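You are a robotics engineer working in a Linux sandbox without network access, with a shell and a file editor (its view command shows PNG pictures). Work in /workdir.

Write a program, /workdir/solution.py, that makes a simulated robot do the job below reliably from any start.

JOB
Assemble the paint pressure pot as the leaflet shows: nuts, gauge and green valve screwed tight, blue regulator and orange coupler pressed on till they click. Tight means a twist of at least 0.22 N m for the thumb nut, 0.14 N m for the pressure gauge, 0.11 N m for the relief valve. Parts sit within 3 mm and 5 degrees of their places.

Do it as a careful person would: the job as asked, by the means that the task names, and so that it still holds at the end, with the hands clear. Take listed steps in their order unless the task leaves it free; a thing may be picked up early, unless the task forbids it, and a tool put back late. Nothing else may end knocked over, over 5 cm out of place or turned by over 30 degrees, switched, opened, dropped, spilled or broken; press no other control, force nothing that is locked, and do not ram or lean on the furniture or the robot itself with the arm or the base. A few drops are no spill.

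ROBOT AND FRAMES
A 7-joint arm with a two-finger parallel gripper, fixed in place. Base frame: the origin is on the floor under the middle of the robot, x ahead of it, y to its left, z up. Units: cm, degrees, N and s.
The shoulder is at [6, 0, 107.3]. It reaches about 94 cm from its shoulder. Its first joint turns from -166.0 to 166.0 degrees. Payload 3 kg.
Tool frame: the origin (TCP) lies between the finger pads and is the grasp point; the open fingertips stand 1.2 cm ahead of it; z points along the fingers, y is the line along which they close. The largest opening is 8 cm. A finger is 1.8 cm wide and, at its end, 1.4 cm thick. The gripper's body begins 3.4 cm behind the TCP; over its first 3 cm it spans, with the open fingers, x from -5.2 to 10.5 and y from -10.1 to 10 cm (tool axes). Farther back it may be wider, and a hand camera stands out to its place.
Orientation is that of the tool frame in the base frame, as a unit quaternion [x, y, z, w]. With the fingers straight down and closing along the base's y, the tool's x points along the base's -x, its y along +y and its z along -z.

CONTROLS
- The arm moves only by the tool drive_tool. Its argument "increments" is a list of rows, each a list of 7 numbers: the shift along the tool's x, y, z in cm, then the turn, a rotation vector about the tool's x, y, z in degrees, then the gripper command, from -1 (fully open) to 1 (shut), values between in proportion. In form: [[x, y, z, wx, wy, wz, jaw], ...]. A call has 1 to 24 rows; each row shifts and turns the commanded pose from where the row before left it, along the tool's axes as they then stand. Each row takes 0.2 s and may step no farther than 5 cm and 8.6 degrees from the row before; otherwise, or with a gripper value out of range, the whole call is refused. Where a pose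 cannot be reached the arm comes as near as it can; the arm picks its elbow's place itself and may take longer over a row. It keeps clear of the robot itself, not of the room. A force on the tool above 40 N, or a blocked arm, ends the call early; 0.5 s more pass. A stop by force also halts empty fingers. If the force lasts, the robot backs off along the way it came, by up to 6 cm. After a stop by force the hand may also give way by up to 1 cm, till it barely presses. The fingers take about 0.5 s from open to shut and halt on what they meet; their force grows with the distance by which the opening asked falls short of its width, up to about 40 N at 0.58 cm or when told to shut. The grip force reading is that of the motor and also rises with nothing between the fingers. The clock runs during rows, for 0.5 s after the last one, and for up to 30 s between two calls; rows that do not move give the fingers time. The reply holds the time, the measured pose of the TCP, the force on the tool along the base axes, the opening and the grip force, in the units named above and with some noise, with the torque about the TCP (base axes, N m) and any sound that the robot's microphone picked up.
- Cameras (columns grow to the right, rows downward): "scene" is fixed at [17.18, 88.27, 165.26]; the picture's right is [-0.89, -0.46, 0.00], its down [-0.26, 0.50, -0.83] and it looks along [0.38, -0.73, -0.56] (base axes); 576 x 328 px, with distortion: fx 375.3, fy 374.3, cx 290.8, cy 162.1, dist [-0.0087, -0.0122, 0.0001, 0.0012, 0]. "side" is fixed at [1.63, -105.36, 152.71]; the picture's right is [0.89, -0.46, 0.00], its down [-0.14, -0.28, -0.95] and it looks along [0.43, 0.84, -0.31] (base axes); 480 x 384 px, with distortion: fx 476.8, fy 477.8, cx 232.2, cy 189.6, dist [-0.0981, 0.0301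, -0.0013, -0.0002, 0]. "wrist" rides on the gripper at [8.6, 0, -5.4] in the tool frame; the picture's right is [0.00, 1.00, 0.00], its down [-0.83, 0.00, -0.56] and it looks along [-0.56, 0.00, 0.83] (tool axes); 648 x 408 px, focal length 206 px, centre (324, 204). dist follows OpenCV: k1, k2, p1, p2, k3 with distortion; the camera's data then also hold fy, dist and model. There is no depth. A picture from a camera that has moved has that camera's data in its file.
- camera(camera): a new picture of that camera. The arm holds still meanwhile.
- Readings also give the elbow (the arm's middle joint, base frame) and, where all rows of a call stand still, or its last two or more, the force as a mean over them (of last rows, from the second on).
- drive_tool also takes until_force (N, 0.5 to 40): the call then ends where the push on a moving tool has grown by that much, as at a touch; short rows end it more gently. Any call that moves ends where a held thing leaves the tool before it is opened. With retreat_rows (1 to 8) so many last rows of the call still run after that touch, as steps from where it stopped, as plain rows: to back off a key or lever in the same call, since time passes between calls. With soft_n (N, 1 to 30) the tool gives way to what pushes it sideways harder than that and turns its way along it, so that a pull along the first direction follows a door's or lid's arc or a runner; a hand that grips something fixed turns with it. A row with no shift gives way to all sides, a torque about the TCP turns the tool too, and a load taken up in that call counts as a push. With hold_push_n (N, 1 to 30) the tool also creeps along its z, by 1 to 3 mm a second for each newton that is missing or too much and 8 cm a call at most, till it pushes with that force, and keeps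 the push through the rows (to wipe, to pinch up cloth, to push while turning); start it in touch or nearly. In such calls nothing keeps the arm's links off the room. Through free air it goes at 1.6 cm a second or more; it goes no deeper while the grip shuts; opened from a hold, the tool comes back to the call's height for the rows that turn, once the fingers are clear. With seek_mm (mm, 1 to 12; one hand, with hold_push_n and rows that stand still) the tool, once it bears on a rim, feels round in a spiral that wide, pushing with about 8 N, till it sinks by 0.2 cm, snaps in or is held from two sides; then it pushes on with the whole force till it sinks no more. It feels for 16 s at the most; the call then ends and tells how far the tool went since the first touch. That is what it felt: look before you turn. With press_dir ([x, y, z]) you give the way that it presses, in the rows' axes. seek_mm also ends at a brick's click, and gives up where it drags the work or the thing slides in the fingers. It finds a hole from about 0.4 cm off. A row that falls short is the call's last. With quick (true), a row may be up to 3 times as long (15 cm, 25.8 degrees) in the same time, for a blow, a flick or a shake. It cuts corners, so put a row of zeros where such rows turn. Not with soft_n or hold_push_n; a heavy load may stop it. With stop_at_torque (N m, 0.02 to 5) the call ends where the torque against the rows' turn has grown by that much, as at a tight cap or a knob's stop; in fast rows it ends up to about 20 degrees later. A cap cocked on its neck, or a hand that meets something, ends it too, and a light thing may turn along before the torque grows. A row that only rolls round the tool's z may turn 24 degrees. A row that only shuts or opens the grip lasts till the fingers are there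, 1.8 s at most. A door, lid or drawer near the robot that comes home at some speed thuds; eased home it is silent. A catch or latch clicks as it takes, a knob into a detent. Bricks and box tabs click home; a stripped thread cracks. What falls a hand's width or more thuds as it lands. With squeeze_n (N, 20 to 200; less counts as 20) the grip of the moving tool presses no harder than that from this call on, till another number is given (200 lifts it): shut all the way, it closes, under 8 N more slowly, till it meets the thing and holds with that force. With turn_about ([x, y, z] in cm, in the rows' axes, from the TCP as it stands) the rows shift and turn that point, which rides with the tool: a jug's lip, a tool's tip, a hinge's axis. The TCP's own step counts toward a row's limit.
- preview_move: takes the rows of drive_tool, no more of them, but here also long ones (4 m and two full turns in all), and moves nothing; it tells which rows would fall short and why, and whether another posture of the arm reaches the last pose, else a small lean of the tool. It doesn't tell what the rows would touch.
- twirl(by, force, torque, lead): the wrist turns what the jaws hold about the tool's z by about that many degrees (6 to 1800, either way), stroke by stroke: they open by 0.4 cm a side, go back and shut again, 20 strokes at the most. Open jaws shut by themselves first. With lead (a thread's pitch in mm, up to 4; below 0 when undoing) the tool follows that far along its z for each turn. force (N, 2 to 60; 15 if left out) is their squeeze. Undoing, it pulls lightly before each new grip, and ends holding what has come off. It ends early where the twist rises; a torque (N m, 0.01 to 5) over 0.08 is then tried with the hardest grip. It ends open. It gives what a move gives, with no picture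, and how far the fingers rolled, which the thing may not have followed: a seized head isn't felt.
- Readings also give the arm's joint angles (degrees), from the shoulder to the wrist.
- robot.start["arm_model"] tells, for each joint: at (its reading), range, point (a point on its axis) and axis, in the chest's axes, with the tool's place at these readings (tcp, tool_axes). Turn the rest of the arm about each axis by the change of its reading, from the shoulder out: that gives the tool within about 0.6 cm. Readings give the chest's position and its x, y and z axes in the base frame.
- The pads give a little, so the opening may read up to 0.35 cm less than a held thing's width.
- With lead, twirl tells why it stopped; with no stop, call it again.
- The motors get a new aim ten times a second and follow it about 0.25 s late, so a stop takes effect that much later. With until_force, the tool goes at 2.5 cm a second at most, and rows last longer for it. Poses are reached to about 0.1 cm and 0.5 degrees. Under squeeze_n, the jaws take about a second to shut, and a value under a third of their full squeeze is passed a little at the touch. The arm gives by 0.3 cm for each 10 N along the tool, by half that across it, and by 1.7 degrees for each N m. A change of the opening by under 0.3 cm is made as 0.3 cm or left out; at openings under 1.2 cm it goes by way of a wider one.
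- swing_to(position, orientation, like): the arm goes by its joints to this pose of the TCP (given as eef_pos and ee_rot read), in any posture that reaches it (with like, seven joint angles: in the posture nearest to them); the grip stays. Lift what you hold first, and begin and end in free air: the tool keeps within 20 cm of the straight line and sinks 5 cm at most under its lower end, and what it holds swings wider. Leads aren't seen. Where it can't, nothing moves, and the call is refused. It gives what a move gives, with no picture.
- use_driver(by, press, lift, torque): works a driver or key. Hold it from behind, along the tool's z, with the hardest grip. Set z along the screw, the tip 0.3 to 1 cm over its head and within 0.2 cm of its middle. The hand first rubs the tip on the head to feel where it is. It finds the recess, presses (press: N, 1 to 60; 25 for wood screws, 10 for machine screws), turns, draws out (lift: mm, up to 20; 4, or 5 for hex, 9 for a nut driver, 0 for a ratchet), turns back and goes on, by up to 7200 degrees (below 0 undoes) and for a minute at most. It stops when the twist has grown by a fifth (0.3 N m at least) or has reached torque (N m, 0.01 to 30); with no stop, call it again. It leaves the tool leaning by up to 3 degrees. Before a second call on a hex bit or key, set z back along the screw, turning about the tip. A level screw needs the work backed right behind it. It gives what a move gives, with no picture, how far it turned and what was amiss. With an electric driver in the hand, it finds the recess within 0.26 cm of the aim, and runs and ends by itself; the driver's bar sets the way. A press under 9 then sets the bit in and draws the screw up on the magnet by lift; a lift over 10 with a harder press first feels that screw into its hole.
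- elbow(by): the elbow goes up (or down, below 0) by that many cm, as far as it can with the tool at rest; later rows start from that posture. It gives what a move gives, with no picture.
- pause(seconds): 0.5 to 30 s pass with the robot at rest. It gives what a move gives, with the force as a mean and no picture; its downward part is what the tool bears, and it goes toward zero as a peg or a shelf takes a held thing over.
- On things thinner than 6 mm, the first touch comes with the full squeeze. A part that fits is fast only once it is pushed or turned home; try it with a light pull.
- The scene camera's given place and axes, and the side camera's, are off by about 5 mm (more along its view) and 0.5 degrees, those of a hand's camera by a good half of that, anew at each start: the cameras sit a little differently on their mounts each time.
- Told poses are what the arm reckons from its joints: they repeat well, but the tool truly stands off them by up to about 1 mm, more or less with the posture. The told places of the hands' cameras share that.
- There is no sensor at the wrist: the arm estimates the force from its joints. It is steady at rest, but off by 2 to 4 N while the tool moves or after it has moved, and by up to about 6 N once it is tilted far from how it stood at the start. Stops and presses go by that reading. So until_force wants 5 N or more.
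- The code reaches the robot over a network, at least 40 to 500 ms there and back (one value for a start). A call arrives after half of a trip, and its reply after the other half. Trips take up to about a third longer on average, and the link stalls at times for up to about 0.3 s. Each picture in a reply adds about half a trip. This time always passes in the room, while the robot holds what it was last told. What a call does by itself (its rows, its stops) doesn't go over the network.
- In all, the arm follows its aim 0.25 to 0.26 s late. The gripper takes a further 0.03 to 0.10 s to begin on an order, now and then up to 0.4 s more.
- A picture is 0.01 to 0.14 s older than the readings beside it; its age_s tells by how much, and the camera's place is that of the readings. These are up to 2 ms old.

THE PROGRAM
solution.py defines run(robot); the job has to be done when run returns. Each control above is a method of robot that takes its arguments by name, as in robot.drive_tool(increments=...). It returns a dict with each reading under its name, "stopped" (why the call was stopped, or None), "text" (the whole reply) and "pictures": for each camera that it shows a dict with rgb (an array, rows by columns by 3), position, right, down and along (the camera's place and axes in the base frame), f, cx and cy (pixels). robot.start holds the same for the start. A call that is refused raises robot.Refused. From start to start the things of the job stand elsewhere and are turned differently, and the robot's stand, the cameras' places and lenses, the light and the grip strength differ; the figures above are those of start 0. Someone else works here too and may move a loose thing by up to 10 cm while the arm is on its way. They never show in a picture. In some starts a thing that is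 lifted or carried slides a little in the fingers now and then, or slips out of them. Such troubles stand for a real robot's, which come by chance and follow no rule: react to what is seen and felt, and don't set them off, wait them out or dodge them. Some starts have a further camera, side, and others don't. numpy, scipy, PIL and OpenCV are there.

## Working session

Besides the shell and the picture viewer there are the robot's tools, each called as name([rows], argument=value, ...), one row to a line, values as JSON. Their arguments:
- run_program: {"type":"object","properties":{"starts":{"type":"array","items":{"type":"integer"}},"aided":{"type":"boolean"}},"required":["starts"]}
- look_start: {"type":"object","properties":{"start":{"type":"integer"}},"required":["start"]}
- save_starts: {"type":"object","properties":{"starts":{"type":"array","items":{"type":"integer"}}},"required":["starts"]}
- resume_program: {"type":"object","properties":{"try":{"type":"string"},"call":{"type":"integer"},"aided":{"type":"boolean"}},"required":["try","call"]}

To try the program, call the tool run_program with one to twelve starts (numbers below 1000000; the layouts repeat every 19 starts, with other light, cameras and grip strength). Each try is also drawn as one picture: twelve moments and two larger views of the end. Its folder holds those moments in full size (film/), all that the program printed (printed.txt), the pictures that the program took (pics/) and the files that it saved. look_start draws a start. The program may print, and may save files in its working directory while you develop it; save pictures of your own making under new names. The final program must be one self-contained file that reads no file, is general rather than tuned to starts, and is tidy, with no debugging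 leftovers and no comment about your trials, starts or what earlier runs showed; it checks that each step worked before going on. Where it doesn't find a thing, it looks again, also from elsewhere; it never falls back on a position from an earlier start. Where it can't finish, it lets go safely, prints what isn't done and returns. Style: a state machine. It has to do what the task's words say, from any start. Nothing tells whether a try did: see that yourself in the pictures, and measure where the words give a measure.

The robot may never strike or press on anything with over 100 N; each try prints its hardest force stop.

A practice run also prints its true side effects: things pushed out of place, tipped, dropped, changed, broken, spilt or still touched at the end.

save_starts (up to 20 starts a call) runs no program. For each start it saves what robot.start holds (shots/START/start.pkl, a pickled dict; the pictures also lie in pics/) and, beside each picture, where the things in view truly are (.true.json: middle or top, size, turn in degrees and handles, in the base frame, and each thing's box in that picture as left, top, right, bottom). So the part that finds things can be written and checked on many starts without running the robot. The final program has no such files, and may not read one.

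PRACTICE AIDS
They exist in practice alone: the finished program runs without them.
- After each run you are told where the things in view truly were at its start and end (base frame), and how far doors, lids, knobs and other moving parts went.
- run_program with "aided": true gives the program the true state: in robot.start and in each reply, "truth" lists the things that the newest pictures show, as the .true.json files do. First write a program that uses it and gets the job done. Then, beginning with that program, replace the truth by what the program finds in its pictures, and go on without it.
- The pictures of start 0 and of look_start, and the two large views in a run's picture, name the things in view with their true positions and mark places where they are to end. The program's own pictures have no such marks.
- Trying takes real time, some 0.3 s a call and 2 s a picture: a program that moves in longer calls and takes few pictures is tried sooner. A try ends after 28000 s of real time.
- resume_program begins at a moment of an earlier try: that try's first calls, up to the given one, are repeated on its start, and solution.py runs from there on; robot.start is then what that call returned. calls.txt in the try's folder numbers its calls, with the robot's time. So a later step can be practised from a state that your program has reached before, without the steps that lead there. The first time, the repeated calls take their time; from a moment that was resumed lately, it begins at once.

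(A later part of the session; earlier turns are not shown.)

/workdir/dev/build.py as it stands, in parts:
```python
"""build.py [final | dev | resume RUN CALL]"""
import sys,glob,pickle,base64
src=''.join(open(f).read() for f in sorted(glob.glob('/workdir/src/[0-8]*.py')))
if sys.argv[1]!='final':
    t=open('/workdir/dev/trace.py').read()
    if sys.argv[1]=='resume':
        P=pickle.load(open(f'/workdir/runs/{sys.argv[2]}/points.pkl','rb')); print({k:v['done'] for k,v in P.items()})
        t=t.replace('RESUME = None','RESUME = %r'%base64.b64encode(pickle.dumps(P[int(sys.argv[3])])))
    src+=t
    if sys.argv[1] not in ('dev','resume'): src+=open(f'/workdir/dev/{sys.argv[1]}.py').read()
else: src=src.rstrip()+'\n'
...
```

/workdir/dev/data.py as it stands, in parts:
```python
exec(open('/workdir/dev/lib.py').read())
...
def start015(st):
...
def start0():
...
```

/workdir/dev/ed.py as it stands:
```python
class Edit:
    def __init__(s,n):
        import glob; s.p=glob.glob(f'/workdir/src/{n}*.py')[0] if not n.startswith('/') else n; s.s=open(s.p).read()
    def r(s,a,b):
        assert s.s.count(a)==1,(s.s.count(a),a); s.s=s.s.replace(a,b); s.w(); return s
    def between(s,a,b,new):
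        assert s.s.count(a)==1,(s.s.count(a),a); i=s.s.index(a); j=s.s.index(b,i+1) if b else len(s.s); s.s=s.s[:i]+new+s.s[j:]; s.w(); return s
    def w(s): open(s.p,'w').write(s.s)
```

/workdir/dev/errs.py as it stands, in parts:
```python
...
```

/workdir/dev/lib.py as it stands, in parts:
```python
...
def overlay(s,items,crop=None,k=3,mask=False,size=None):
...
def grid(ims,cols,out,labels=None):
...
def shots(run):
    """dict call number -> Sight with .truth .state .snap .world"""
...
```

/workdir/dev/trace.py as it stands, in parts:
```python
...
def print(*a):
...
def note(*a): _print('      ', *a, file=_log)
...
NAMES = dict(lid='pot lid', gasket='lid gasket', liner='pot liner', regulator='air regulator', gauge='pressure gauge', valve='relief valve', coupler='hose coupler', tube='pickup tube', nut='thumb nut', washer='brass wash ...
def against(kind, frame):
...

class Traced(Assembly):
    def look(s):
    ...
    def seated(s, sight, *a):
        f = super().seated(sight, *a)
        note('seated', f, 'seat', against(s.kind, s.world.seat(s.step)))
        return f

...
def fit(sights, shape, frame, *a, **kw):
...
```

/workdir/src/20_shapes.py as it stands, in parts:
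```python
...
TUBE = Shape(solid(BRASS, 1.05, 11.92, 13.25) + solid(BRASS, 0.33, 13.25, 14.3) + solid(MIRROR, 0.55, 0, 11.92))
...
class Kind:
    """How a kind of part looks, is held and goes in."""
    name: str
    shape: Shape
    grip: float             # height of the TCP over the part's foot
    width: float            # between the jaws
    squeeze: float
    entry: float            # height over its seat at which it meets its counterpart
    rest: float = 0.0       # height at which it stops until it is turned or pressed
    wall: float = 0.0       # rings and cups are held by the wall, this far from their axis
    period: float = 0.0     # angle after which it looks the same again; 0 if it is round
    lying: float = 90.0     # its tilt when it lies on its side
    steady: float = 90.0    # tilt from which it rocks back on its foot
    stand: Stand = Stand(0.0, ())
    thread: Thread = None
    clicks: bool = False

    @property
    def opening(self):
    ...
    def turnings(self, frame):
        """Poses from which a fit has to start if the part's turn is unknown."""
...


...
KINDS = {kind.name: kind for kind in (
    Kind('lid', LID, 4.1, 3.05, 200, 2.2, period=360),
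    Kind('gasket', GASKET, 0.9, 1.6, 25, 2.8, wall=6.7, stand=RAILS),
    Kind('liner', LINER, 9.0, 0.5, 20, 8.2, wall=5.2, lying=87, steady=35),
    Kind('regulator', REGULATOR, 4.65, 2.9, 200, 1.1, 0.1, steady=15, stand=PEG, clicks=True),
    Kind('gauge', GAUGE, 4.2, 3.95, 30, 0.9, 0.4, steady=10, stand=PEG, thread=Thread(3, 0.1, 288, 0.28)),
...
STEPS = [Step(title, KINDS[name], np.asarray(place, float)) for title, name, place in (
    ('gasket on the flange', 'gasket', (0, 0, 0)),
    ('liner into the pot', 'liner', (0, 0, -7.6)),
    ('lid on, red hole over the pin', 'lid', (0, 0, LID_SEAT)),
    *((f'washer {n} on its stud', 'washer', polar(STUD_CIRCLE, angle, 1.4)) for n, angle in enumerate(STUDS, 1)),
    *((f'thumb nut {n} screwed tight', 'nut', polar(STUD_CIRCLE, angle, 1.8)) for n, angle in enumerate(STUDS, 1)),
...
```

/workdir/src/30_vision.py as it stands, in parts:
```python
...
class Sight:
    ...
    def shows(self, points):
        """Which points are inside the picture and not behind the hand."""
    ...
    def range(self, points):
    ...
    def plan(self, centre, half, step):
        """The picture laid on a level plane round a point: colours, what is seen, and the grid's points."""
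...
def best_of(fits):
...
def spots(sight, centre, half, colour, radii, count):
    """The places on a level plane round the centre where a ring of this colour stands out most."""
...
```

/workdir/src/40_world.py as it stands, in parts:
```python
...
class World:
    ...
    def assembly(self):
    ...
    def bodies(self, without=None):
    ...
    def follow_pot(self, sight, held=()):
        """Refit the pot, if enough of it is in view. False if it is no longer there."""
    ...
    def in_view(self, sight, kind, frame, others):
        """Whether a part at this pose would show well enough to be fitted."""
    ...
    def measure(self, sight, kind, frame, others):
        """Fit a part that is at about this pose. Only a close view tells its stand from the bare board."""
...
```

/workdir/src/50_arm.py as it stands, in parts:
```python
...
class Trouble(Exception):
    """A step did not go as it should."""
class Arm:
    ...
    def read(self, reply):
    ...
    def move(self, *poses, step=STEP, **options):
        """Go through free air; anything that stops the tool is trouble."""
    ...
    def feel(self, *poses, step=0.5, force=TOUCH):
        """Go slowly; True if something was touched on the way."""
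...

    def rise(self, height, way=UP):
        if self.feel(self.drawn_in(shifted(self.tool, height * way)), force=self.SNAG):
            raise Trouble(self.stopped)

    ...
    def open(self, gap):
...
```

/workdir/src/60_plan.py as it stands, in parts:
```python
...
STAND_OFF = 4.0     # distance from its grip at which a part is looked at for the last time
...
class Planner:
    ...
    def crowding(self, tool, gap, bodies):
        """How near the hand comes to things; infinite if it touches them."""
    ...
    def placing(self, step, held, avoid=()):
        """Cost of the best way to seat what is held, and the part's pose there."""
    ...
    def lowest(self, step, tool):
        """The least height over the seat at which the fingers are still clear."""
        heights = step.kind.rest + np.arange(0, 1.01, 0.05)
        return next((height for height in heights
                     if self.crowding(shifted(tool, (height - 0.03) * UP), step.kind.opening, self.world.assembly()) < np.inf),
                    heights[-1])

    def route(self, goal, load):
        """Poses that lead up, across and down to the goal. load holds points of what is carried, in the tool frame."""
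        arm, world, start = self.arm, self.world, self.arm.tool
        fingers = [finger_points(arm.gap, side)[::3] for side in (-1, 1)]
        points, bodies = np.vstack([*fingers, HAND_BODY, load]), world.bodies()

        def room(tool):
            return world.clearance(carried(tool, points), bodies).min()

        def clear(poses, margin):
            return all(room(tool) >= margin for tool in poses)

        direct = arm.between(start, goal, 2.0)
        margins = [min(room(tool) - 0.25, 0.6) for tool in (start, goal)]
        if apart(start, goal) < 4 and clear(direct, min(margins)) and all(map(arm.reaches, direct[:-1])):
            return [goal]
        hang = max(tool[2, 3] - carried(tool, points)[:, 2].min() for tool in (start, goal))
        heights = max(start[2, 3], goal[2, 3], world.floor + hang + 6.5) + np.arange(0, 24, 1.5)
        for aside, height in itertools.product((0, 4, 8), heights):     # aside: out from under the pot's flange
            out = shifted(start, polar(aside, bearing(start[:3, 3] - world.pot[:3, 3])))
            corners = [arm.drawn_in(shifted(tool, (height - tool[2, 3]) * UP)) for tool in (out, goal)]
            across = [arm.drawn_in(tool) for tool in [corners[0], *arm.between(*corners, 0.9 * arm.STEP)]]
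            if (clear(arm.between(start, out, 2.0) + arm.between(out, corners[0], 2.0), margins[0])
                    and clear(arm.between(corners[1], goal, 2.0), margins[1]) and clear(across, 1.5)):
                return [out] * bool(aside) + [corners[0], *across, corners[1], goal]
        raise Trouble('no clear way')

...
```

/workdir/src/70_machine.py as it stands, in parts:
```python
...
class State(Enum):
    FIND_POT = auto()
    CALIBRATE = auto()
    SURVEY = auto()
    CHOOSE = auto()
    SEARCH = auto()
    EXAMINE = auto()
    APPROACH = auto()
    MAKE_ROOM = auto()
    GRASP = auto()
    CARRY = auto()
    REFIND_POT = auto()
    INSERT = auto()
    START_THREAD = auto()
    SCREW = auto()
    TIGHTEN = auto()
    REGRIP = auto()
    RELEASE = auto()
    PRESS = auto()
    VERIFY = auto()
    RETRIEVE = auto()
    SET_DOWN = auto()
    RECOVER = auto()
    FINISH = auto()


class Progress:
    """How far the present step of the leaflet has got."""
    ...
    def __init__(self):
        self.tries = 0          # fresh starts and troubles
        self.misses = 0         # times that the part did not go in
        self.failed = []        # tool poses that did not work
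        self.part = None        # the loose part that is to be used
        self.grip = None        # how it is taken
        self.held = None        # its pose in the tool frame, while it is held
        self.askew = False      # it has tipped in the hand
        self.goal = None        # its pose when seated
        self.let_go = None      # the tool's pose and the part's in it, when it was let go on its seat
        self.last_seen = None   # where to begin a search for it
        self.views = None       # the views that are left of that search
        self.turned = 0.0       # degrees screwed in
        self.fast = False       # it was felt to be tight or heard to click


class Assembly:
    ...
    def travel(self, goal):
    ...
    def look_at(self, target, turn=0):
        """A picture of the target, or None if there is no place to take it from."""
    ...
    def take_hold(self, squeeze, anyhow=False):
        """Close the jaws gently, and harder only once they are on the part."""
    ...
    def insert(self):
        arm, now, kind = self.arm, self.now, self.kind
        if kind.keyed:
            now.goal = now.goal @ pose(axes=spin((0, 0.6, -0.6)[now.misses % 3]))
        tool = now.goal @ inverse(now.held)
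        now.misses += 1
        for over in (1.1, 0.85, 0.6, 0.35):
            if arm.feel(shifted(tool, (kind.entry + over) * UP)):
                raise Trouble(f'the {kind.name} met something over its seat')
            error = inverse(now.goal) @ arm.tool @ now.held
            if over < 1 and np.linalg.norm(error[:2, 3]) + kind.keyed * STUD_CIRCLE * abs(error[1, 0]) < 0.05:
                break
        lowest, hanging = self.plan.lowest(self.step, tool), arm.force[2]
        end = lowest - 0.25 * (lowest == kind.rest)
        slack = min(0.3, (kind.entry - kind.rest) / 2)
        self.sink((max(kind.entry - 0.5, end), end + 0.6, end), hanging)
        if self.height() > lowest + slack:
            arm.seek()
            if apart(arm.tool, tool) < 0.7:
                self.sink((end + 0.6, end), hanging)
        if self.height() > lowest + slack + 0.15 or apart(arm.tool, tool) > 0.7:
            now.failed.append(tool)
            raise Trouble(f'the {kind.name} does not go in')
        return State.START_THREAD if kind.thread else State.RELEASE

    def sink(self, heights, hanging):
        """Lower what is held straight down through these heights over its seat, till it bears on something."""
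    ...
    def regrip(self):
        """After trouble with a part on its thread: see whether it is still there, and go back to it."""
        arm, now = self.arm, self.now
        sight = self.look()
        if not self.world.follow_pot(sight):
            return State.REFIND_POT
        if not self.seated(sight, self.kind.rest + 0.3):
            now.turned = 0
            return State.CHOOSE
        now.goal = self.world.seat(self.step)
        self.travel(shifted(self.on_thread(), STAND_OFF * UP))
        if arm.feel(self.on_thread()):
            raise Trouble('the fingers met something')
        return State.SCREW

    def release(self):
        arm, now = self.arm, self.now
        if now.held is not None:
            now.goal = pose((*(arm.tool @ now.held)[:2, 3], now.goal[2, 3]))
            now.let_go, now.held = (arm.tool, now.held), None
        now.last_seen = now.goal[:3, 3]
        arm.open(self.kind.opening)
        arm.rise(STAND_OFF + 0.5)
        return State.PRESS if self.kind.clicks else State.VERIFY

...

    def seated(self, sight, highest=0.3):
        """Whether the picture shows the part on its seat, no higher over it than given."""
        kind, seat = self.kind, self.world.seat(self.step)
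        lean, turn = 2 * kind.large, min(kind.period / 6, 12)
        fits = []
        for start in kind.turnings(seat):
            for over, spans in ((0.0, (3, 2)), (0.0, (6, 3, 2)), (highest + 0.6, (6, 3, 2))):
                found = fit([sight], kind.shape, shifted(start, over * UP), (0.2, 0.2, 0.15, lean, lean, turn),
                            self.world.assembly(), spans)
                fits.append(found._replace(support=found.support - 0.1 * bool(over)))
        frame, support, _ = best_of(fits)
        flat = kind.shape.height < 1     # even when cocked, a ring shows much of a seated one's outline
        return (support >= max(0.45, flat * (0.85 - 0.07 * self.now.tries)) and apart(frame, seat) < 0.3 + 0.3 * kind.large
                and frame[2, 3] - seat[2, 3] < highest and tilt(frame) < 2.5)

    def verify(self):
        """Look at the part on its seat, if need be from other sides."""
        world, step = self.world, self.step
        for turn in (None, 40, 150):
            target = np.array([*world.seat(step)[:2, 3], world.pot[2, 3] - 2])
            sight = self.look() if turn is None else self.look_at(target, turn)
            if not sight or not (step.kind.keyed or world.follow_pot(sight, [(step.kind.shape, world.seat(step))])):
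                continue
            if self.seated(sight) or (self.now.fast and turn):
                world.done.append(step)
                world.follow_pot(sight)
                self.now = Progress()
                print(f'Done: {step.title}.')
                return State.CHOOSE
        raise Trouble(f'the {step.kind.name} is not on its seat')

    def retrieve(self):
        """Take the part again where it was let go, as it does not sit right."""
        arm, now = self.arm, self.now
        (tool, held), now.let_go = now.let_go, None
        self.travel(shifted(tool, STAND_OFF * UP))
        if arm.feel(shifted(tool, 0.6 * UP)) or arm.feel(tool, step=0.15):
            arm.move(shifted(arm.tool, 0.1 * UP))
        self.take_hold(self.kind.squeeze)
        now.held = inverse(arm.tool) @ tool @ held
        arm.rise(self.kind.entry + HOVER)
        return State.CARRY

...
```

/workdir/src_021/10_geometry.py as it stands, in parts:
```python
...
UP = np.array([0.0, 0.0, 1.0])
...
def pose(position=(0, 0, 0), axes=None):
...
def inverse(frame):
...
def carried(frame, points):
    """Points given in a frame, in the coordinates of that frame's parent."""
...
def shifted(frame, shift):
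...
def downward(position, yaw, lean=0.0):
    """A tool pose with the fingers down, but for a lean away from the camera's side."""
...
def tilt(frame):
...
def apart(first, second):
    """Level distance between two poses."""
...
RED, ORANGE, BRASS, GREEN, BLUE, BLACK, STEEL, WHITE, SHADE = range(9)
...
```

```bash
cd /workdir; cat > /tmp/e.py <<'EOF'
exec(open('/workdir/dev/ed.py').read())
Edit('20').r("""    wall: float = 0.0       # rings and cups are held by the wall, this far from their axis
""","""    wall: float = 0.0       # rings and cups are held by the wall, this far from their axis; they have play
    spare: float = 0.03     # further room to leave under the fingertips as it is let go
""").r("wall=5.2, lying=87","wall=5.2, spare=0.25, lying=87")
Edit('60').between("""        heights = step.kind.rest + np.arange(0, 1.01, 0.05)""","""    def route(""","""        kind, bodies = step.kind, self.world.assembly()
        heights = kind.rest + np.arange(0, 1.01, 0.05)
        return next((height for height in heights
                     if self.crowding(shifted(tool, (height - kind.spare) * UP), kind.opening, bodies) < np.inf),
                    heights[-1])

""")
Edit('50').r("""    def rise(self""","""    def creep(self, place):
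        \"\"\"Go to a place close by on the same level, as exactly as the play in the joints allows.\"\"\"
        for _ in range(6):
            error = (place - self.tool[:3, 3]) * (1, 1, 0)
            if np.linalg.norm(error) > 0.04:
                self.move(shifted(self.tool, 0.8 * error))

    def rise(self""")
e=Edit('70')
e.r("""    RETRIEVE = auto()
""","""    CENTRE = auto()
    RETRIEVE = auto()
""")
e.r("""        self.last_seen = None   # where""","""        self.offsets = []       # by which it was seen to lie off the middle of its seat
        self.last_seen = None   # where""")
e.r("""            raise Trouble(f'the {kind.name} does not go in')
""","""            raise Trouble(f'the {kind.name} does not go in')
        if kind.wall:
            arm.creep(tool[:3, 3])
""")
e.r("""        if not self.seated(sight, self.kind.rest + 0.3):""","""        if self.seated(sight, self.kind.rest + 0.3) is None:""")
e.between("""    def seated(self""","""    def retrieve(self""",'''    def seated(self, sight, highest=0.3):
        """The part's pose if the picture shows it on its seat, no higher over it than given; else None."""
        kind, seat = self.kind, self.world.seat(self.step)
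        lean, turn = 2 * kind.large, min(kind.period / 6, 12)
        fits = []
        for start in kind.turnings(seat):
            for over, spans in ((0.0, (3, 2)), (0.0, (6, 3, 2)), (highest + 0.6, (6, 3, 2))):
                found = fit([sight], kind.shape, shifted(start, over * UP), (0.2, 0.2, 0.15, lean, lean, turn),
                            self.world.assembly(), spans)
                fits.append(found._replace(support=found.support - 0.1 * bool(over)))
        frame, support, _ = best_of(fits)
        flat = kind.shape.height < 1     # even when cocked, a ring shows much of a seated one's outline
        clear = support >= max(0.45, flat * (0.85 - 0.07 * self.now.tries))
        placed = apart(frame, seat) < 0.3 + 0.3 * kind.large and frame[2, 3] - seat[2, 3] < highest
        return frame if clear and placed and tilt(frame) < 2.5 else None

    def verify(self):
        """Look at the part on its seat, if need be from other sides."""
        world, now, step, kind = self.world, self.now, self.step, self.kind
        for turn in (0 if kind.wall else None, 40, 150):
            target = np.array([*world.seat(step)[:2, 3], world.pot[2, 3] - 2])
            sight = self.look() if turn is None else self.look_at(target, turn)
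            if not sight or not (kind.keyed or world.follow_pot(sight, [(kind.shape, world.seat(step))])):
                continue
            frame = self.seated(sight)
            if frame is None and not (now.fast and turn):
                continue
            if kind.wall and apart(frame, world.seat(step)) > 0.12 + 0.03 * len(now.offsets):
                now.offsets.append((frame - world.seat(step))[:3, 3] * (1, 1, 0))
                return State.CENTRE
            world.done.append(step)
            world.follow_pot(sight)
            self.now = Progress()
            print(f'Done: {step.title}.')
            return State.CHOOSE
        raise Trouble(f'the {kind.name} is not on its seat')

    def back_to(self, tool):
        """Lower the open hand to a grip on the pot."""
        self.travel(shifted(tool, STAND_OFF * UP))
        if self.arm.feel(shifted(tool, 0.6 * UP)) or self.arm.feel(tool, step=0.15):
            self.arm.move(shifted(self.arm.tool, 0.1 * UP))

    def centre(self):
        """Take a ring or cup where it was let go, and slide it to the middle of its seat."""
        arm, now, kind = self.arm, self.now, self.kind
        if now.let_go is None:
            held = inverse(downward((0, kind.wall, kind.grip), 0))
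            tool = self.plan.placing(self.step, held)[1] @ inverse(held)
            now.let_go = shifted(tool, now.offsets[-1] + self.plan.lowest(self.step, tool) * UP), held
        tool, held = now.let_go
        self.back_to(tool)
        arm.creep(tool[:3, 3])
        self.take_hold(20)
        arm.creep(tool[:3, 3] - now.offsets[-1])
        now.let_go = arm.tool, held
        return State.RELEASE

''')
e.r("""        self.travel(shifted(tool, STAND_OFF * UP))
        if arm.feel(shifted(tool, 0.6 * UP)) or arm.feel(tool, step=0.15):
            arm.move(shifted(arm.tool, 0.1 * UP))
        self.take_hold(self.kind.squeeze)""","""        self.back_to(tool)
        self.take_hold(self.kind.squeeze)""")
e.r("""            now.let_go, now.held = (arm.tool, now.held), None
        now.last_seen = now.goal[:3, 3]
""","""            now.let_go, now.held = (arm.tool, now.held), None
        now.last_seen = self.world.seat(self.step)[:3, 3]
""")
t=Edit('/workdir/dev/trace.py')
t.r("""        note('seated', f, 'seat', against(s.kind, s.world.seat(s.step)))""","""        P = [t for t in _spy.truth if 'pot body' in t['name']]; G = [t for t in _spy.truth if NAMES[s.kind.name] in t['name']]
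        note('seated', f is not None, 'seat', against(s.kind, s.world.seat(s.step)), *(['OFF', s.kind.name, (f - s.world.pot)[:2, 3], 'true', np.subtract(G[0]['centre'], P[0]['centre'])[:2]] if f is not None and s.kind.wall and P and G else []))""")
EOF
python3 /tmp/e.py; cat > dev/gask.py <<'EOF'


# practice only: the first steps
STEPS[:] = STEPS[:2]
EOF
python3 dev/build.py gask; grep -n "seated\|def look\|class " dev/mock.py | head -20
```

```text
2049 lines
5:class Mock:
6:    class Refused(Exception): pass
```

run_program(starts=[119,61,57,64,110,143,102,141], aided=true)

```text
start 119: the program ran to its end; ended at 125 s after 71 calls; force stops 0; side effects: none; picture: runs/028_start119/film.png
truly, at the start (base frame, cm): lid gasket middle [65.3, 26.7, 98.7], turned -45.0 degrees; pot liner middle [47.4, 29.0, 102.3], turned -45.0 degrees; pot lid middle [17.3, 71.1, 99.9], turned -45.0 degrees; brass washer middle [-1.4, 60.1, 98.5], turned -45.0 degrees; brass washer middle [3.5, 55.2, 98.5], turned -45.0 degrees; brass washer middle [8.5, 50.2, 98.5], turned -45.0 degrees; pickup tube middle [54.1, 17.3, 104.8], turned -45.0 degrees; thumb nut middle [2.9, 64.2, 98.9], turned -45.0 degrees; thumb nut middle [7.9, 59.3, 98.9], turned -45.0 degrees; thumb nut middle [12.8, 54.3, 98.9], turned -45.0 degrees; pressure gauge middle [47.4, 12.0, 99.8], turned -45.0 degrees; relief valve middle [42.8, 16.6, 99.6], turned -45.0 degrees; air regulator middle [52.3, 7.1, 100.2], turned -45.0 degrees; hose coupler middle [38.5, 20.9, 99.4], turned -45.0 degrees; pressure pot body middle [31.1, 40.3, 103.6], turned -45.0 degrees; leaflet middle [47.5, 56.7, 115.4], turned -45.0 degrees
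truly, at the end (base frame, cm): lid gasket middle [31.1, 40.3, 107.1], turned -29.0 degrees; pot liner middle [31.2, 40.3, 103.9], turned -46.0 degrees; pot lid middle [17.3, 71.1, 99.9], turned -45.0 degrees; brass washer middle [-1.4, 60.1, 98.5], turned -45.0 degrees; brass washer middle [3.5, 55.2, 98.5], turned -45.0 degrees; brass washer middle [8.5, 50.2, 98.5], turned -45.0 degrees; pickup tube middle [54.1, 17.3, 104.8], turned -45.0 degrees; thumb nut middle [2.9, 64.2, 98.9], turned -45.0 degrees; thumb nut middle [7.9, 59.3, 98.9], turned -45.0 degrees; thumb nut middle [12.8, 54.3, 98.9], turned -45.0 degrees; pressure gauge middle [47.4, 12.0, 99.8], turned -45.0 degrees; relief valve middle [42.8, 16.6, 99.6], turned -45.0 degrees; air regulator middle [52.3, 7.1, 100.2], turned -45.0 degrees; hose coupler middle [38.5, 20.9, 99.4], turned -45.0 degrees; pressure pot body middle [31.1, 40.3, 103.6], turned -45.0 degrees; leaflet middle [47.5, 56.7, 115.4], turned -45.0 degrees
truly, parts that move: cordless driver battery catch turns from 0 (shut) to 20 (open) degrees: -0 at the start, -0 to -0 on the way, -0 at the end
71 The pot is assembled.
calls 71 t 125 cpu 13

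start 61: the program ran to its end; ended at 129 s after 82 calls; force stops 0; side effects: none; picture: runs/028_start61/film.png
truly, at the start (base frame, cm): lid gasket middle [65.3, 33.7, 98.7], turned -45.0 degrees; pot liner middle [47.4, 36.1, 102.3], turned -45.0 degrees; pot lid middle [17.3, 78.1, 99.9], turned -45.0 degrees; brass washer middle [-1.4, 67.2, 98.5], turned -45.0 degrees; brass washer middle [3.5, 62.2, 98.5], turned -45.0 degrees; brass washer middle [8.5, 57.3, 98.5], turned -45.0 degrees; pickup tube middle [54.1, 24.4, 104.8], turned -45.0 degrees; thumb nut middle [2.9, 71.3, 98.9], turned -45.0 degrees; thumb nut middle [7.9, 66.4, 98.9], turned -45.0 degrees; thumb nut middle [12.8, 61.4, 98.9], turned -45.0 degrees; pressure gauge middle [47.4, 19.1, 99.8], turned -45.0 degrees; relief valve middle [42.8, 23.7, 99.6], turned -45.0 degrees; air regulator middle [52.3, 14.1, 100.2], turned -45.0 degrees; hose coupler middle [38.5, 27.9, 99.4], turned -45.0 degrees
truly, at the end (base frame, cm): lid gasket middle [31.2, 47.4, 107.1], turned -31.0 degrees; pot liner middle [31.3, 47.3, 103.9], turned -46.0 degrees; pot lid middle [17.3, 78.1, 99.9], turned -45.0 degrees; brass washer middle [-1.4, 67.2, 98.5], turned -45.0 degrees; brass washer middle [3.5, 62.2, 98.5], turned -45.0 degrees; brass washer middle [8.5, 57.3, 98.5], turned -45.0 degrees; pickup tube middle [54.1, 24.4, 104.8], turned -45.0 degrees; thumb nut middle [2.9, 71.3, 98.9], turned -45.0 degrees; thumb nut middle [7.9, 66.4, 98.9], turned -45.0 degrees; thumb nut middle [12.8, 61.4, 98.9], turned -45.0 degrees; pressure gauge middle [47.4, 19.1, 99.8], turned -45.0 degrees; relief valve middle [42.8, 23.7, 99.6], turned -45.0 degrees; air regulator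 middle [52.3, 14.1, 100.2], turned -45.0 degrees; hose coupler middle [38.5, 27.9, 99.4], turned -45.0 degrees
82 The pot is assembled.
calls 82 t 129 cpu 12

start 57: the program ran to its end; ended at 126 s after 70 calls; force stops 0; side effects: none; picture: runs/028_start57/film.png
truly, at the start (base frame, cm): lid gasket middle [75.0, -22.3, 98.7], turned -90.0 degrees; pot liner middle [64.0, -8.0, 102.3], turned -90.0 degrees; pot lid middle [72.5, 43.0, 99.9], turned -90.0 degrees; brass washer middle [51.5, 48.5, 98.5], turned -90.0 degrees; brass washer middle [51.5, 41.5, 98.5], turned -90.0 degrees; brass washer middle [51.5, 34.5, 98.5], turned -90.0 degrees; pickup tube middle [60.5, -21.0, 104.8], turned -90.0 degrees; thumb nut middle [57.5, 48.3, 98.9], turned -90.0 degrees; thumb nut middle [57.5, 41.3, 98.9], turned -90.0 degrees; thumb nut middle [57.5, 34.3, 98.9], turned -90.0 degrees; pressure gauge middle [52.0, -20.0, 99.8], turned -90.0 degrees; relief valve middle [52.0, -13.5, 99.6], turned -90.0 degrees; air regulator middle [52.0, -27.0, 100.2], turned -90.0 degrees; hose coupler middle [52.0, -7.5, 99.4], turned -90.0 degrees; pressure pot body middle [60.5, 11.5, 103.6], turned -90.0 degrees
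truly, at the end (base frame, cm): lid gasket middle [60.5, 11.5, 107.1], turned -75.0 degrees; pot liner middle [60.5, 11.5, 103.9], turned -91.0 degrees; pot lid middle [72.5, 43.0, 99.9], turned -90.0 degrees; brass washer middle [51.5, 48.5, 98.5], turned -90.0 degrees; brass washer middle [51.5, 41.5, 98.5], turned -90.0 degrees; brass washer middle [51.5, 34.5, 98.5], turned -90.0 degrees; pickup tube middle [60.5, -21.0, 104.8], turned -90.0 degrees; thumb nut middle [57.5, 48.3, 98.9], turned -90.0 degrees; thumb nut middle [57.5, 41.3, 98.9], turned -90.0 degrees; thumb nut middle [57.5, 34.3, 98.9], turned -90.0 degrees; pressure gauge middle [52.0, -20.0, 99.8], turned -90.0 degrees; relief valve middle [52.0, -13.5, 99.6], turned -90.0 degrees; air regulator middle [52.0, -27.0, 100.2], turned -90.0 degrees; hose coupler middle [52.0, -7.5, 99.4], turned -90.0 degrees; pressure pot body middle [60.5, 11.5, 103.6], turned -90.0 degrees
70 The pot is assembled.
calls 70 t 126 cpu 11

start 64: the program ran to its end; ended at 108 s after 67 calls; force stops 0; side effects: none; picture: runs/028_start64/film.png
truly, at the start (base frame, cm): lid gasket middle [75.0, -22.3, 98.7], turned -90.0 degrees; pot liner middle [64.0, -8.0, 102.3], turned -90.0 degrees; pot lid middle [72.5, 43.0, 99.9], turned -90.0 degrees; brass washer middle [51.5, 48.5, 98.5], turned -90.0 degrees; brass washer middle [51.5, 41.5, 98.5], turned -90.0 degrees; brass washer middle [51.5, 34.5, 98.5], turned -90.0 degrees; pickup tube middle [60.5, -21.0, 104.8], turned -90.0 degrees; thumb nut middle [57.5, 48.3, 98.9], turned -90.0 degrees; thumb nut middle [57.5, 41.3, 98.9], turned -90.0 degrees; thumb nut middle [57.5, 34.3, 98.9], turned -90.0 degrees; pressure gauge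 middle [52.0, -20.0, 99.8], turned -90.0 degrees; relief valve middle [52.0, -13.5, 99.6], turned -90.0 degrees; air regulator middle [52.0, -27.0, 100.2], turned -90.0 degrees; hose coupler middle [52.0, -7.5, 99.4], turned -90.0 degrees; pressure pot body middle [60.5, 11.5, 103.6], turned -90.0 degrees
truly, at the end (base frame, cm): lid gasket middle [60.4, 11.4, 107.1], turned -75.0 degrees; pot liner middle [60.4, 11.4, 103.9], turned -91.0 degrees; pot lid middle [72.5, 43.0, 99.9], turned -90.0 degrees; brass washer middle [51.5, 48.5, 98.5], turned -90.0 degrees; brass washer middle [51.5, 41.5, 98.5], turned -90.0 degrees; brass washer middle [51.5, 34.5, 98.5], turned -90.0 degrees; pickup tube middle [60.5, -21.0, 104.8], turned -90.0 degrees; thumb nut middle [57.5, 48.3, 98.9], turned -90.0 degrees; thumb nut middle [57.5, 41.3, 98.9], turned -90.0 degrees; thumb nut middle [57.5, 34.3, 98.9], turned -90.0 degrees; pressure gauge middle [52.0, -20.0, 99.8], turned -90.0 degrees; relief valve middle [52.0, -13.5, 99.6], turned -90.0 degrees; air regulator middle [52.0, -27.0, 100.2], turned -90.0 degrees; hose coupler middle [52.0, -7.5, 99.4], turned -90.0 degrees; pressure pot body middle [60.5, 11.5, 103.6], turned -90.0 degrees
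67 The pot is assembled.
calls 67 t 108 cpu 12

start 110: the program ran to its end; ended at 135 s after 65 calls; force stops 0; side effects: none; picture: runs/028_start110/film.png
truly, at the start (base frame, cm): lid gasket middle [79.4, 33.7, 98.7], turned -45.0 degrees; pot liner middle [61.5, 36.1, 102.3], turned -45.0 degrees; pot lid middle [31.5, 78.1, 99.9], turned -45.0 degrees; brass washer middle [12.7, 67.2, 98.5], turned -45.0 degrees; brass washer middle [17.7, 62.2, 98.5], turned -45.0 degrees; brass washer middle [22.6, 57.3, 98.5], turned -45.0 degrees; pickup tube middle [68.2, 24.4, 104.8], turned -45.0 degrees; thumb nut middle [17.1, 71.3, 98.9], turned -45.0 degrees; thumb nut middle [22.0, 66.4, 98.9], turned -45.0 degrees; thumb nut middle [27.0, 61.4, 98.9], turned -45.0 degrees; pressure gauge middle [61.5, 19.1, 99.8], turned -45.0 degrees; relief valve middle [56.9, 23.7, 99.6], turned -45.0 degrees; air regulator middle [66.5, 14.1, 100.2], turned -45.0 degrees; hose coupler middle [52.7, 27.9, 99.4], turned -45.0 degrees
truly, at the end (base frame, cm): lid gasket middle [45.2, 47.4, 107.1], turned -45.0 degrees; pot liner middle [45.2, 47.3, 103.9], turned -45.0 degrees; pot lid middle [31.5, 78.1, 99.9], turned -45.0 degrees; brass washer middle [12.7, 67.2, 98.5], turned -45.0 degrees; brass washer middle [17.7, 62.2, 98.5], turned -45.0 degrees; brass washer middle [22.6, 57.3, 98.5], turned -45.0 degrees; pickup tube middle [68.2, 24.4, 104.8], turned -45.0 degrees; thumb nut middle [17.1, 71.3, 98.9], turned -45.0 degrees; thumb nut middle [22.0, 66.4, 98.9], turned -45.0 degrees; thumb nut middle [27.0, 61.4, 98.9], turned -45.0 degrees; pressure gauge middle [61.5, 19.1, 99.8], turned -45.0 degrees; relief valve middle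 [56.9, 23.7, 99.6], turned -45.0 degrees; air regulator middle [66.5, 14.1, 100.2], turned -45.0 degrees; hose coupler middle [52.7, 27.9, 99.4], turned -45.0 degrees
65 The pot is assembled.
calls 65 t 135 cpu 10

start 143: the program ran to its end; ended at 111 s after 61 calls; force stops 0; side effects: none; picture: runs/028_start143/film.png
truly, at the start (base frame, cm): lid gasket middle [60.0, -22.3, 98.7], turned -90.0 degrees; pot liner middle [49.0, -8.0, 102.3], turned -90.0 degrees; pot lid middle [57.5, 43.0, 99.9], turned -90.0 degrees; brass washer middle [36.5, 48.5, 98.5], turned -90.0 degrees; brass washer middle [36.5, 41.5, 98.5], turned -90.0 degrees; brass washer middle [36.5, 34.5, 98.5], turned -90.0 degrees; pickup tube middle [45.5, -21.0, 104.8], turned -90.0 degrees; thumb nut middle [42.5, 48.3, 98.9], turned -90.0 degrees; thumb nut middle [42.5, 41.3, 98.9], turned -90.0 degrees; thumb nut middle [42.5, 34.3, 98.9], turned -90.0 degrees; pressure gauge middle [37.0, -20.0, 99.8], turned -90.0 degrees; relief valve middle [37.0, -13.5, 99.6], turned -90.0 degrees; air regulator middle [37.0, -27.0, 100.2], turned -90.0 degrees; hose coupler middle [37.0, -7.5, 99.4], turned -90.0 degrees; pressure pot body middle [45.5, 11.5, 103.6], turned -90.0 degrees; leaflet middle [68.7, 11.5, 115.4], turned -90.0 degrees
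truly, at the end (base frame, cm): lid gasket middle [45.5, 11.5, 107.1], turned -75.0 degrees; pot liner middle [45.5, 11.5, 103.9], turned -90.0 degrees; pot lid middle [57.5, 43.0, 99.9], turned -90.0 degrees; brass washer middle [36.5, 48.5, 98.5], turned -90.0 degrees; brass washer middle [36.5, 41.5, 98.5], turned -90.0 degrees; brass washer middle [36.5, 34.5, 98.5], turned -90.0 degrees; pickup tube middle [45.5, -21.0, 104.8], turned -90.0 degrees; thumb nut middle [42.5, 48.3, 98.9], turned -90.0 degrees; thumb nut middle [42.5, 41.3, 98.9], turned -90.0 degrees; thumb nut middle [42.5, 34.3, 98.9], turned -90.0 degrees; pressure gauge middle [37.0, -20.0, 99.8], turned -90.0 degrees; relief valve middle [37.0, -13.5, 99.6], turned -90.0 degrees; air regulator middle [37.0, -27.0, 100.2], turned -90.0 degrees; hose coupler middle [37.0, -7.5, 99.4], turned -90.0 degrees; pressure pot body middle [45.5, 11.5, 103.6], turned -90.0 degrees; leaflet middle [68.7, 11.5, 115.4], turned -90.0 degrees
61 The pot is assembled.
calls 61 t 111 cpu 14

start 102: the program ran to its end; ended at 131 s after 71 calls; force stops 0; side effects: none; picture: runs/028_start102/film.png
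truly, at the start (base frame, cm): lid gasket middle [75.0, -22.3, 98.7], turned -90.0 degrees; pot liner middle [64.0, -8.0, 102.3], turned -90.0 degrees; pot lid middle [72.5, 43.0, 99.9], turned -90.0 degrees; brass washer middle [51.5, 48.5, 98.5], turned -90.0 degrees; brass washer middle [51.5, 41.5, 98.5], turned -90.0 degrees; brass washer middle [51.5, 34.5, 98.5], turned -90.0 degrees; pickup tube middle [60.5, -21.0, 104.8], turned -90.0 degrees; thumb nut middle [57.5, 48.3, 98.9], turned -90.0 degrees; thumb nut middle [57.5, 41.3, 98.9], turned -90.0 degrees; thumb nut middle [57.5, 34.3, 98.9], turned -90.0 degrees; pressure gauge middle [52.0, -20.0, 99.8], turned -90.0 degrees; relief valve middle [52.0, -13.5, 99.6], turned -90.0 degrees; air regulator middle [52.0, -27.0, 100.2], turned -90.0 degrees; hose coupler middle [52.0, -7.5, 99.4], turned -90.0 degrees
truly, at the end (base frame, cm): lid gasket middle [60.5, 11.4, 107.1], turned -75.0 degrees; pot liner middle [60.4, 11.5, 103.9], turned -90.0 degrees; pot lid middle [72.5, 43.0, 99.9], turned -90.0 degrees; brass washer middle [51.5, 48.5, 98.5], turned -90.0 degrees; brass washer middle [51.5, 41.5, 98.5], turned -90.0 degrees; brass washer middle [51.5, 34.5, 98.5], turned -90.0 degrees; pickup tube middle [60.5, -21.0, 104.8], turned -90.0 degrees; thumb nut middle [57.5, 48.3, 98.9], turned -90.0 degrees; thumb nut middle [57.5, 41.3, 98.9], turned -90.0 degrees; thumb nut middle [57.5, 34.3, 98.9], turned -90.0 degrees; pressure gauge middle [52.0, -20.0, 99.8], turned -90.0 degrees; relief valve middle [52.0, -13.5, 99.6], turned -90.0 degrees; air regulator middle [52.0, -27.0, 100.2], turned -90.0 degrees; hose coupler middle [52.0, -7.5, 99.4], turned -90.0 degrees
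71 The pot is assembled.
calls 71 t 130 cpu 12

start 141: the program ran to its end; ended at 119 s after 70 calls; force stops 0; side effects: none; picture: runs/028_start141/film.png
truly, at the start (base frame, cm): lid gasket middle [72.3, 26.7, 98.7], turned -45.0 degrees; pot liner middle [54.4, 29.0, 102.3], turned -45.0 degrees; pot lid middle [24.4, 71.1, 99.9], turned -45.0 degrees; brass washer middle [5.7, 60.1, 98.5], turned -45.0 degrees; brass washer middle [10.6, 55.2, 98.5], turned -45.0 degrees; brass washer middle [15.6, 50.2, 98.5], turned -45.0 degrees; pickup tube middle [61.2, 17.3, 104.8], turned -45.0 degrees; thumb nut middle [10.0, 64.2, 98.9], turned -45.0 degrees; thumb nut middle [15.0, 59.3, 98.9], turned -45.0 degrees; thumb nut middle [19.9, 54.3, 98.9], turned -45.0 degrees; pressure gauge middle [54.4, 12.0, 99.8], turned -45.0 degrees; relief valve middle [49.9, 16.6, 99.6], turned -45.0 degrees; air regulator middle [59.4, 7.1, 100.2], turned -45.0 degrees; hose coupler middle [45.6, 20.9, 99.4], turned -45.0 degrees; pressure pot body middle [38.2, 40.3, 103.6], turned -45.0 degrees
truly, at the end (base frame, cm): lid gasket middle [38.2, 40.3, 107.1], turned -30.0 degrees; pot liner middle [38.2, 40.3, 103.9], turned -45.0 degrees; pot lid middle [24.4, 71.1, 99.9], turned -45.0 degrees; brass washer middle [5.7, 60.1, 98.5], turned -45.0 degrees; brass washer middle [10.6, 55.2, 98.5], turned -45.0 degrees; brass washer middle [15.6, 50.2, 98.5], turned -45.0 degrees; pickup tube middle [61.2, 17.3, 104.8], turned -45.0 degrees; thumb nut middle [10.0, 64.2, 98.9], turned -45.0 degrees; thumb nut middle [15.0, 59.3, 98.9], turned -45.0 degrees; thumb nut middle [19.9, 54.3, 98.9], turned -45.0 degrees; pressure gauge middle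 [54.4, 12.0, 99.8], turned -45.0 degrees; relief valve middle [49.9, 16.6, 99.6], turned -45.0 degrees; air regulator middle [59.4, 7.1, 100.2], turned -45.0 degrees; hose coupler middle [45.6, 20.9, 99.4], turned -45.0 degrees; pressure pot body middle [38.2, 40.3, 103.6], turned -45.0 degrees
70 The pot is assembled.
calls 70 t 120 cpu 14
```

```bash
cd /workdir; for r in $(ls -d runs/028*); do echo $r; grep -o "OFF.*" $r/log.txt; done; python3 dev/errs.py '028*'
```

```text
runs/028_start102
OFF gasket [-0.04 -0.06] true [ 0.  -0.1]
OFF liner [-0.04 -0.12] true [-0.1 -0.1]
OFF liner [-0.12  0.06] true [-0.1  0. ]
runs/028_start110
OFF gasket [-0.08  0.02] true [-0.1  0. ]
OFF liner [-0.   -0.04] true [-0.1 -0.1]
runs/028_start119
OFF gasket [-0.1  -0.07] true [ 0.  -0.1]
OFF gasket [-0.02 -0.03] true [0. 0.]
OFF liner [ 0.02 -0.  ] true [0.1 0. ]
runs/028_start141
OFF gasket [-0.02 -0.03] true [0. 0.]
OFF liner [0.   0.03] true [0. 0.]
runs/028_start143
OFF gasket [-0.01 -0.  ] true [0. 0.]
OFF liner [ 0.01 -0.  ] true [0. 0.]
runs/028_start57
OFF gasket [-0.01  0.03] true [0. 0.]
OFF liner [-0.01 -0.04] true [0. 0.]
runs/028_start61
OFF gasket [ 0.02 -0.  ] true [0.1 0. ]
OFF liner [-0.25 -0.23] true [-0.2 -0.2]
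OFF liner [ 0.14 -0.05] true [ 0.2 -0.1]
runs/028_start64
OFF gasket [-0.08 -0.08] true [-0.1 -0.1]
OFF liner [-0.1  -0.05] true [-0.1 -0.1]
028_start102 gas 0.10 lin 0.11
028_start110 gas 0.10 lin 0.14
028_start119 gas 0.02 lin 0.10
028_start141 gas 0.00 lin 0.00
028_start143 gas 0.00 lin 0.00
028_start57 gas 0.00 lin 0.00
028_start61 gas 0.10 lin 0.15
028_start64 gas 0.14 lin 0.14
```

```bash
cd /workdir; grep -n "len(now.offsets)" src/70_machine.py; grep -n "== centre" -B8 -A22 runs/028_start61/log.txt | cut -c1-170
```

```text
542:            if kind.wall and apart(frame, world.seat(step)) > 0.12 + 0.03 * len(now.offsets):
93-== verify liner into the pot (after #58, t 98, cpu 11)
94-       #59 t100 drive n8 d[-2.    5.32 -7.4 ] r[ 2. 12. -3.] j0.53 -> [32.1, 48.99, 120.94] F [-1.5, -0.1, -0.7] M [-0.14, -0.17, -0.03] gap 1.88 J7 2.9 
95-       #60 picture
96-       fit POT [ 31.15  47.33 106.85] yaw 44.5 tilt 0.0 moved [-0.01  0.03  0.01] support 1.00 count 205
97-       fit LINER [30.9  47.1  99.37] yaw 44.5 tilt 0.4 moved [-0.25 -0.23  0.12] support 0.72 count 158
98-       fit LINER [30.9  47.11 99.36] yaw 44.5 tilt 0.3 moved [-0.25 -0.22  0.12] support 0.71 count 159
99-       fit LINER [30.86 46.94 99.46] yaw 44.5 tilt 1.4 moved [-0.29 -0.39 -0.68] support 0.73 count 161
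100-       seated True seat | minus true [0.25 0.13 0.04] yaw 0.0 true tilt 0 OFF liner [-0.25 -0.23] true [-0.2 -0.2]
101:== centre liner into the pot (after #60, t 100, cpu 11)
102-       #61 t102 drive n8 d[ 2.12 -5.28  8.16] r[ -1. -12.   3.] j0.53 -> [35.49, 44.71, 113.09] F [-2.8, -1.5, 1.1] M [0.2, -0.23, -0.1] gap 1.88 J7 -4.9 
103-       #62 t104 drive n7 d[ 0.05 -0.14  3.39] r[-0.  0.  0.] j0.53 until_force=7 -> [35.52, 44.58, 109.7] F [-0.5, -0.1, 1.8] M [0.06, -0.1, 0.02] gap 1.88 J7 -4.4 
104-       #63 t106 drive n5 d[-0.05  0.01  0.6 ] r[-0.  0. -0.] j0.53 until_force=7 -> [35.58, 44.59, 109.16] F [1.0, -0.2, 1.1] M [0.17, 0.14, 0.05] gap 1.88 J7 -4.9 
105-       #64 t107 drive n1 d[-0.01  0.05  0.  ] r[ 0. -0. -0.] j0.53 -> [35.52, 44.69, 109.18] F [0.2, 0.0, -0.6] M [0.14, 0.05, 0.0] gap 1.88 J7 -4.7 
106-       #65 t107 drive n1 d[ 0.04 -0.03 -0.  ] r[ 0. -0.  0.] j0.53 -> [35.58, 44.58, 109.15] F [0.3, 1.3, 0.7] M [-0.01, 0.06, 0.02] gap 1.88 J7 -4.9 
107-       #66 t108 drive n1 d[-0.01  0.05  0.  ] r[ 0. -0.  0.] j0.53 -> [35.47, 44.62, 109.15] F [0.2, 0.0, 2.4] M [0.08, 0.03, 0.03] gap 1.88 J7 -4.8 
108-       #67 t109 drive n1 d[-0.03 -0.04 -0.  ] r[ 0. -0.  0.] j0.53 -> [35.59, 44.69, 109.15] F [-0.9, -1.1, 0.5] M [0.15, -0.07, 0.03] gap 1.88 J7 -4.8 
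109-       #68 t110 drive n1 d[0.07 0.02 0.  ] r[ 0. -0.  0.] j0.53 -> [35.5, 44.6, 109.17] F [-0.5, -0.3, 1.5] M [0.14, 0.03, 0.07] gap 1.88 J7 -4.8 
110-       #69 t110 drive n1 d[-0.03 -0.01 -0.  ] r[ 0. -0.  0.] j0.53 -> [35.5, 44.6, 109.16] F [-0.5, -0.4, 1.5] M [0.14, 0.02, 0.07] gap 1.88 J7 -4.8 
111-       #70 t112 drive n1 d[0. 0. 0.] r[0. 0. 0.] j1.00 squeeze_n=20 -> [35.5, 44.6, 109.16] F [-0.7, -0.3, 1.5] M [0.13, 0.02, 0.07] gap 0.24 J7 -4.8 
112-       #71 t113 drive n1 d[-0.29 -0.09 -0.  ] r[ 0. -0.  0.] j1.00 -> [35.8, 44.81, 109.18] F [-1.1, -1.0, 1.5] M [0.11, 0.0, -0.02] gap 0.24 J7 -4.7 
113-       #72 t114 drive n1 d[-0.02  0.03  0.  ] r[ 0. -0.  0.] j1.00 -> [35.79, 44.81, 109.17] F [-1.3, -1.1, 1.3] M [0.12, -0.02, -0.02] gap 0.24 J7 -4.7 
114-       #73 t115 drive n1 d[-0.03  0.03  0.  ] r[ 0. -0.  0.] j1.00 -> [35.71, 44.92, 109.17] F [-0.8, -0.8, 1.9] M [0.07, 0.0, -0.02] gap 0.24 J7 -4.5 
115-       #74 t115 drive n1 d[ 0.01 -0.07 -0.  ] r[ 0. -0.  0.] j1.00 -> [35.78, 44.81, 109.15] F [-1.0, -2.4, 1.0] M [0.26, -0.07, 0.01] gap 0.24 J7 -4.7 
116-       #75 t116 drive n1 d[-0.03  0.02  0.  ] r[ 0. -0.  0.] j1.00 -> [35.81, 44.93, 109.17] F [-0.8, -2.9, 1.3] M [0.28, -0.05, -0.02] gap 0.24 J7 -4.6 
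117-       #76 t117 drive n1 d[ 0.06 -0.01 -0.  ] r[ 0. -0.  0.] j1.00 -> [35.78, 44.81, 109.18] F [-1.0, -2.5, 1.6] M [0.28, 0.01, 0.0] gap 0.24 J7 -4.7 
118-== release liner into the pot (after #76, t 117, cpu 11)
119-       #77 t118 drive n1 d[0. 0. 0.] r[0. 0. 0.] j0.53 squeeze_n=200 -> [35.78, 44.81, 109.18] F [-0.8, -2.5, 1.5] M [0.29, 0.04, 0.0] gap 1.84 J7 -4.7 
120-       #78 t120 drive n9 d[ 0.01  0.1  -4.5 ] r[ 0. -0.  0.] j0.53 until_force=13 -> [35.76, 44.79, 113.64] F [-0.9, 0.1, -0.9] M [-0.04, -0.09, 0.03] gap 1.84 J7 -5.
121-== verify liner into the pot (after #78, t 120, cpu 11)
122-       #79 t122 drive n8 d[-1.79  5.49 -7.38] r[ 2. 12. -3.] j0.53 -> [32.12, 48.97, 121.01] F [-1.8, 0.1, 0.8] M [-0.07, -0.17, 0.04] gap 1.84 J7 2.6 
123-       #80 picture
```

```bash
cd /workdir; cat > /tmp/e.py <<'EOF'
exec(open('/workdir/dev/ed.py').read())
Edit('70').r("> 0.12 + 0.03 * len(now.offsets):","> 0.11 + 0.01 * len(now.offsets) ** 2:")
Edit('50').r("""        for _ in range(6):
            error = (place - self.tool[:3, 3]) * (1, 1, 0)
            if np.linalg.norm(error) > 0.04:""","""        for _ in range(5):
            error = (place - self.tool[:3, 3]) * (1, 1, 0)
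            if np.linalg.norm(error) > 0.06:""")
EOF
python3 /tmp/e.py; cat > /tmp/a.py <<'EOF'
exec(open('/workdir/dev/lib.py').read())
S=shots('022_start72'); ims=[];lab=[]
K=KINDS['tube']
for n,s in S.items():
    if s.state=='survey':
        w=s.world; fr=pose(carried(w.board,(0,-32.5,0)),w.board[:3,:3]); oth=w.bodies()
        sp=spots(s,(*s.ahead,w.floor+TUBE.high[0]),30,BRASS,(0,1.05),8)
        f=w.measure(s,K,fr,oth)
        print(n,'inview',w.in_view(s,K,fr,oth),'range',s.range(fr[:3,3]+13.25*UP).round(1),'spots',[carried(inverse(w.board),p)[:2].round(1).tolist() for p in sp],'fit',f.support,f.count,carried(inverse(w.board),f.frame[:3,3]))
        if s.shows((fr[:3,3]+13*UP)[None])[0]: ims.append(overlay(s,[(TUBE,f.frame,oth)],size=400)); lab.append(str(n))
grid(ims,3,'a.png',lab)
EOF
python3 /tmp/a.py
```

```text
13 inview False range 58.3 spots [[12.8, 34.3], [12.4, 37.6], [14.4, 34.8], [14.2, 36.6], [-9.1, 30.5], [13.4, 38.9], [-9.1, 27.1], [4.5, 40.7]] fit 0.0 0 [  0.  -32.5   0. ]
15 inview True range 16.6 spots [[-0.7, -32.1], [0.2, -35.5], [4.7, -34.9], [2.7, -34.9], [8.0, -36.4]] fit 0.6296296296296297 27 [  0.024 -32.487   0.   ]
17 inview True range 11.0 spots [[-0.0, -32.3], [31.5, -34.7], [35.2, -35.5], [27.6, -48.3], [33.1, -35.1], [41.7, -36.7], [37.0, -36.0], [29.0, -49.4]] fit 0.5769230769230769 26 [ -0.041 -32.462   0.   ]
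19 inview False range 21.3 spots [[4.4, -33.2], [0.7, -12.6], [8.9, -34.3]] fit 0.0 0 [  0.  -32.5   0. ]
21 inview False range 54.8 spots [[-10.1, 28.9], [-10.1, 24.9], [4.3, 39.6], [-10.1, 21.5]] fit 0.0 0 [  0.  -32.5   0. ]
23 inview False range 58.5 spots [[15.2, 33.9], [14.8, 36.6], [16.2, 35.7]] fit 0.0 0 [  0.  -32.5   0. ]
```

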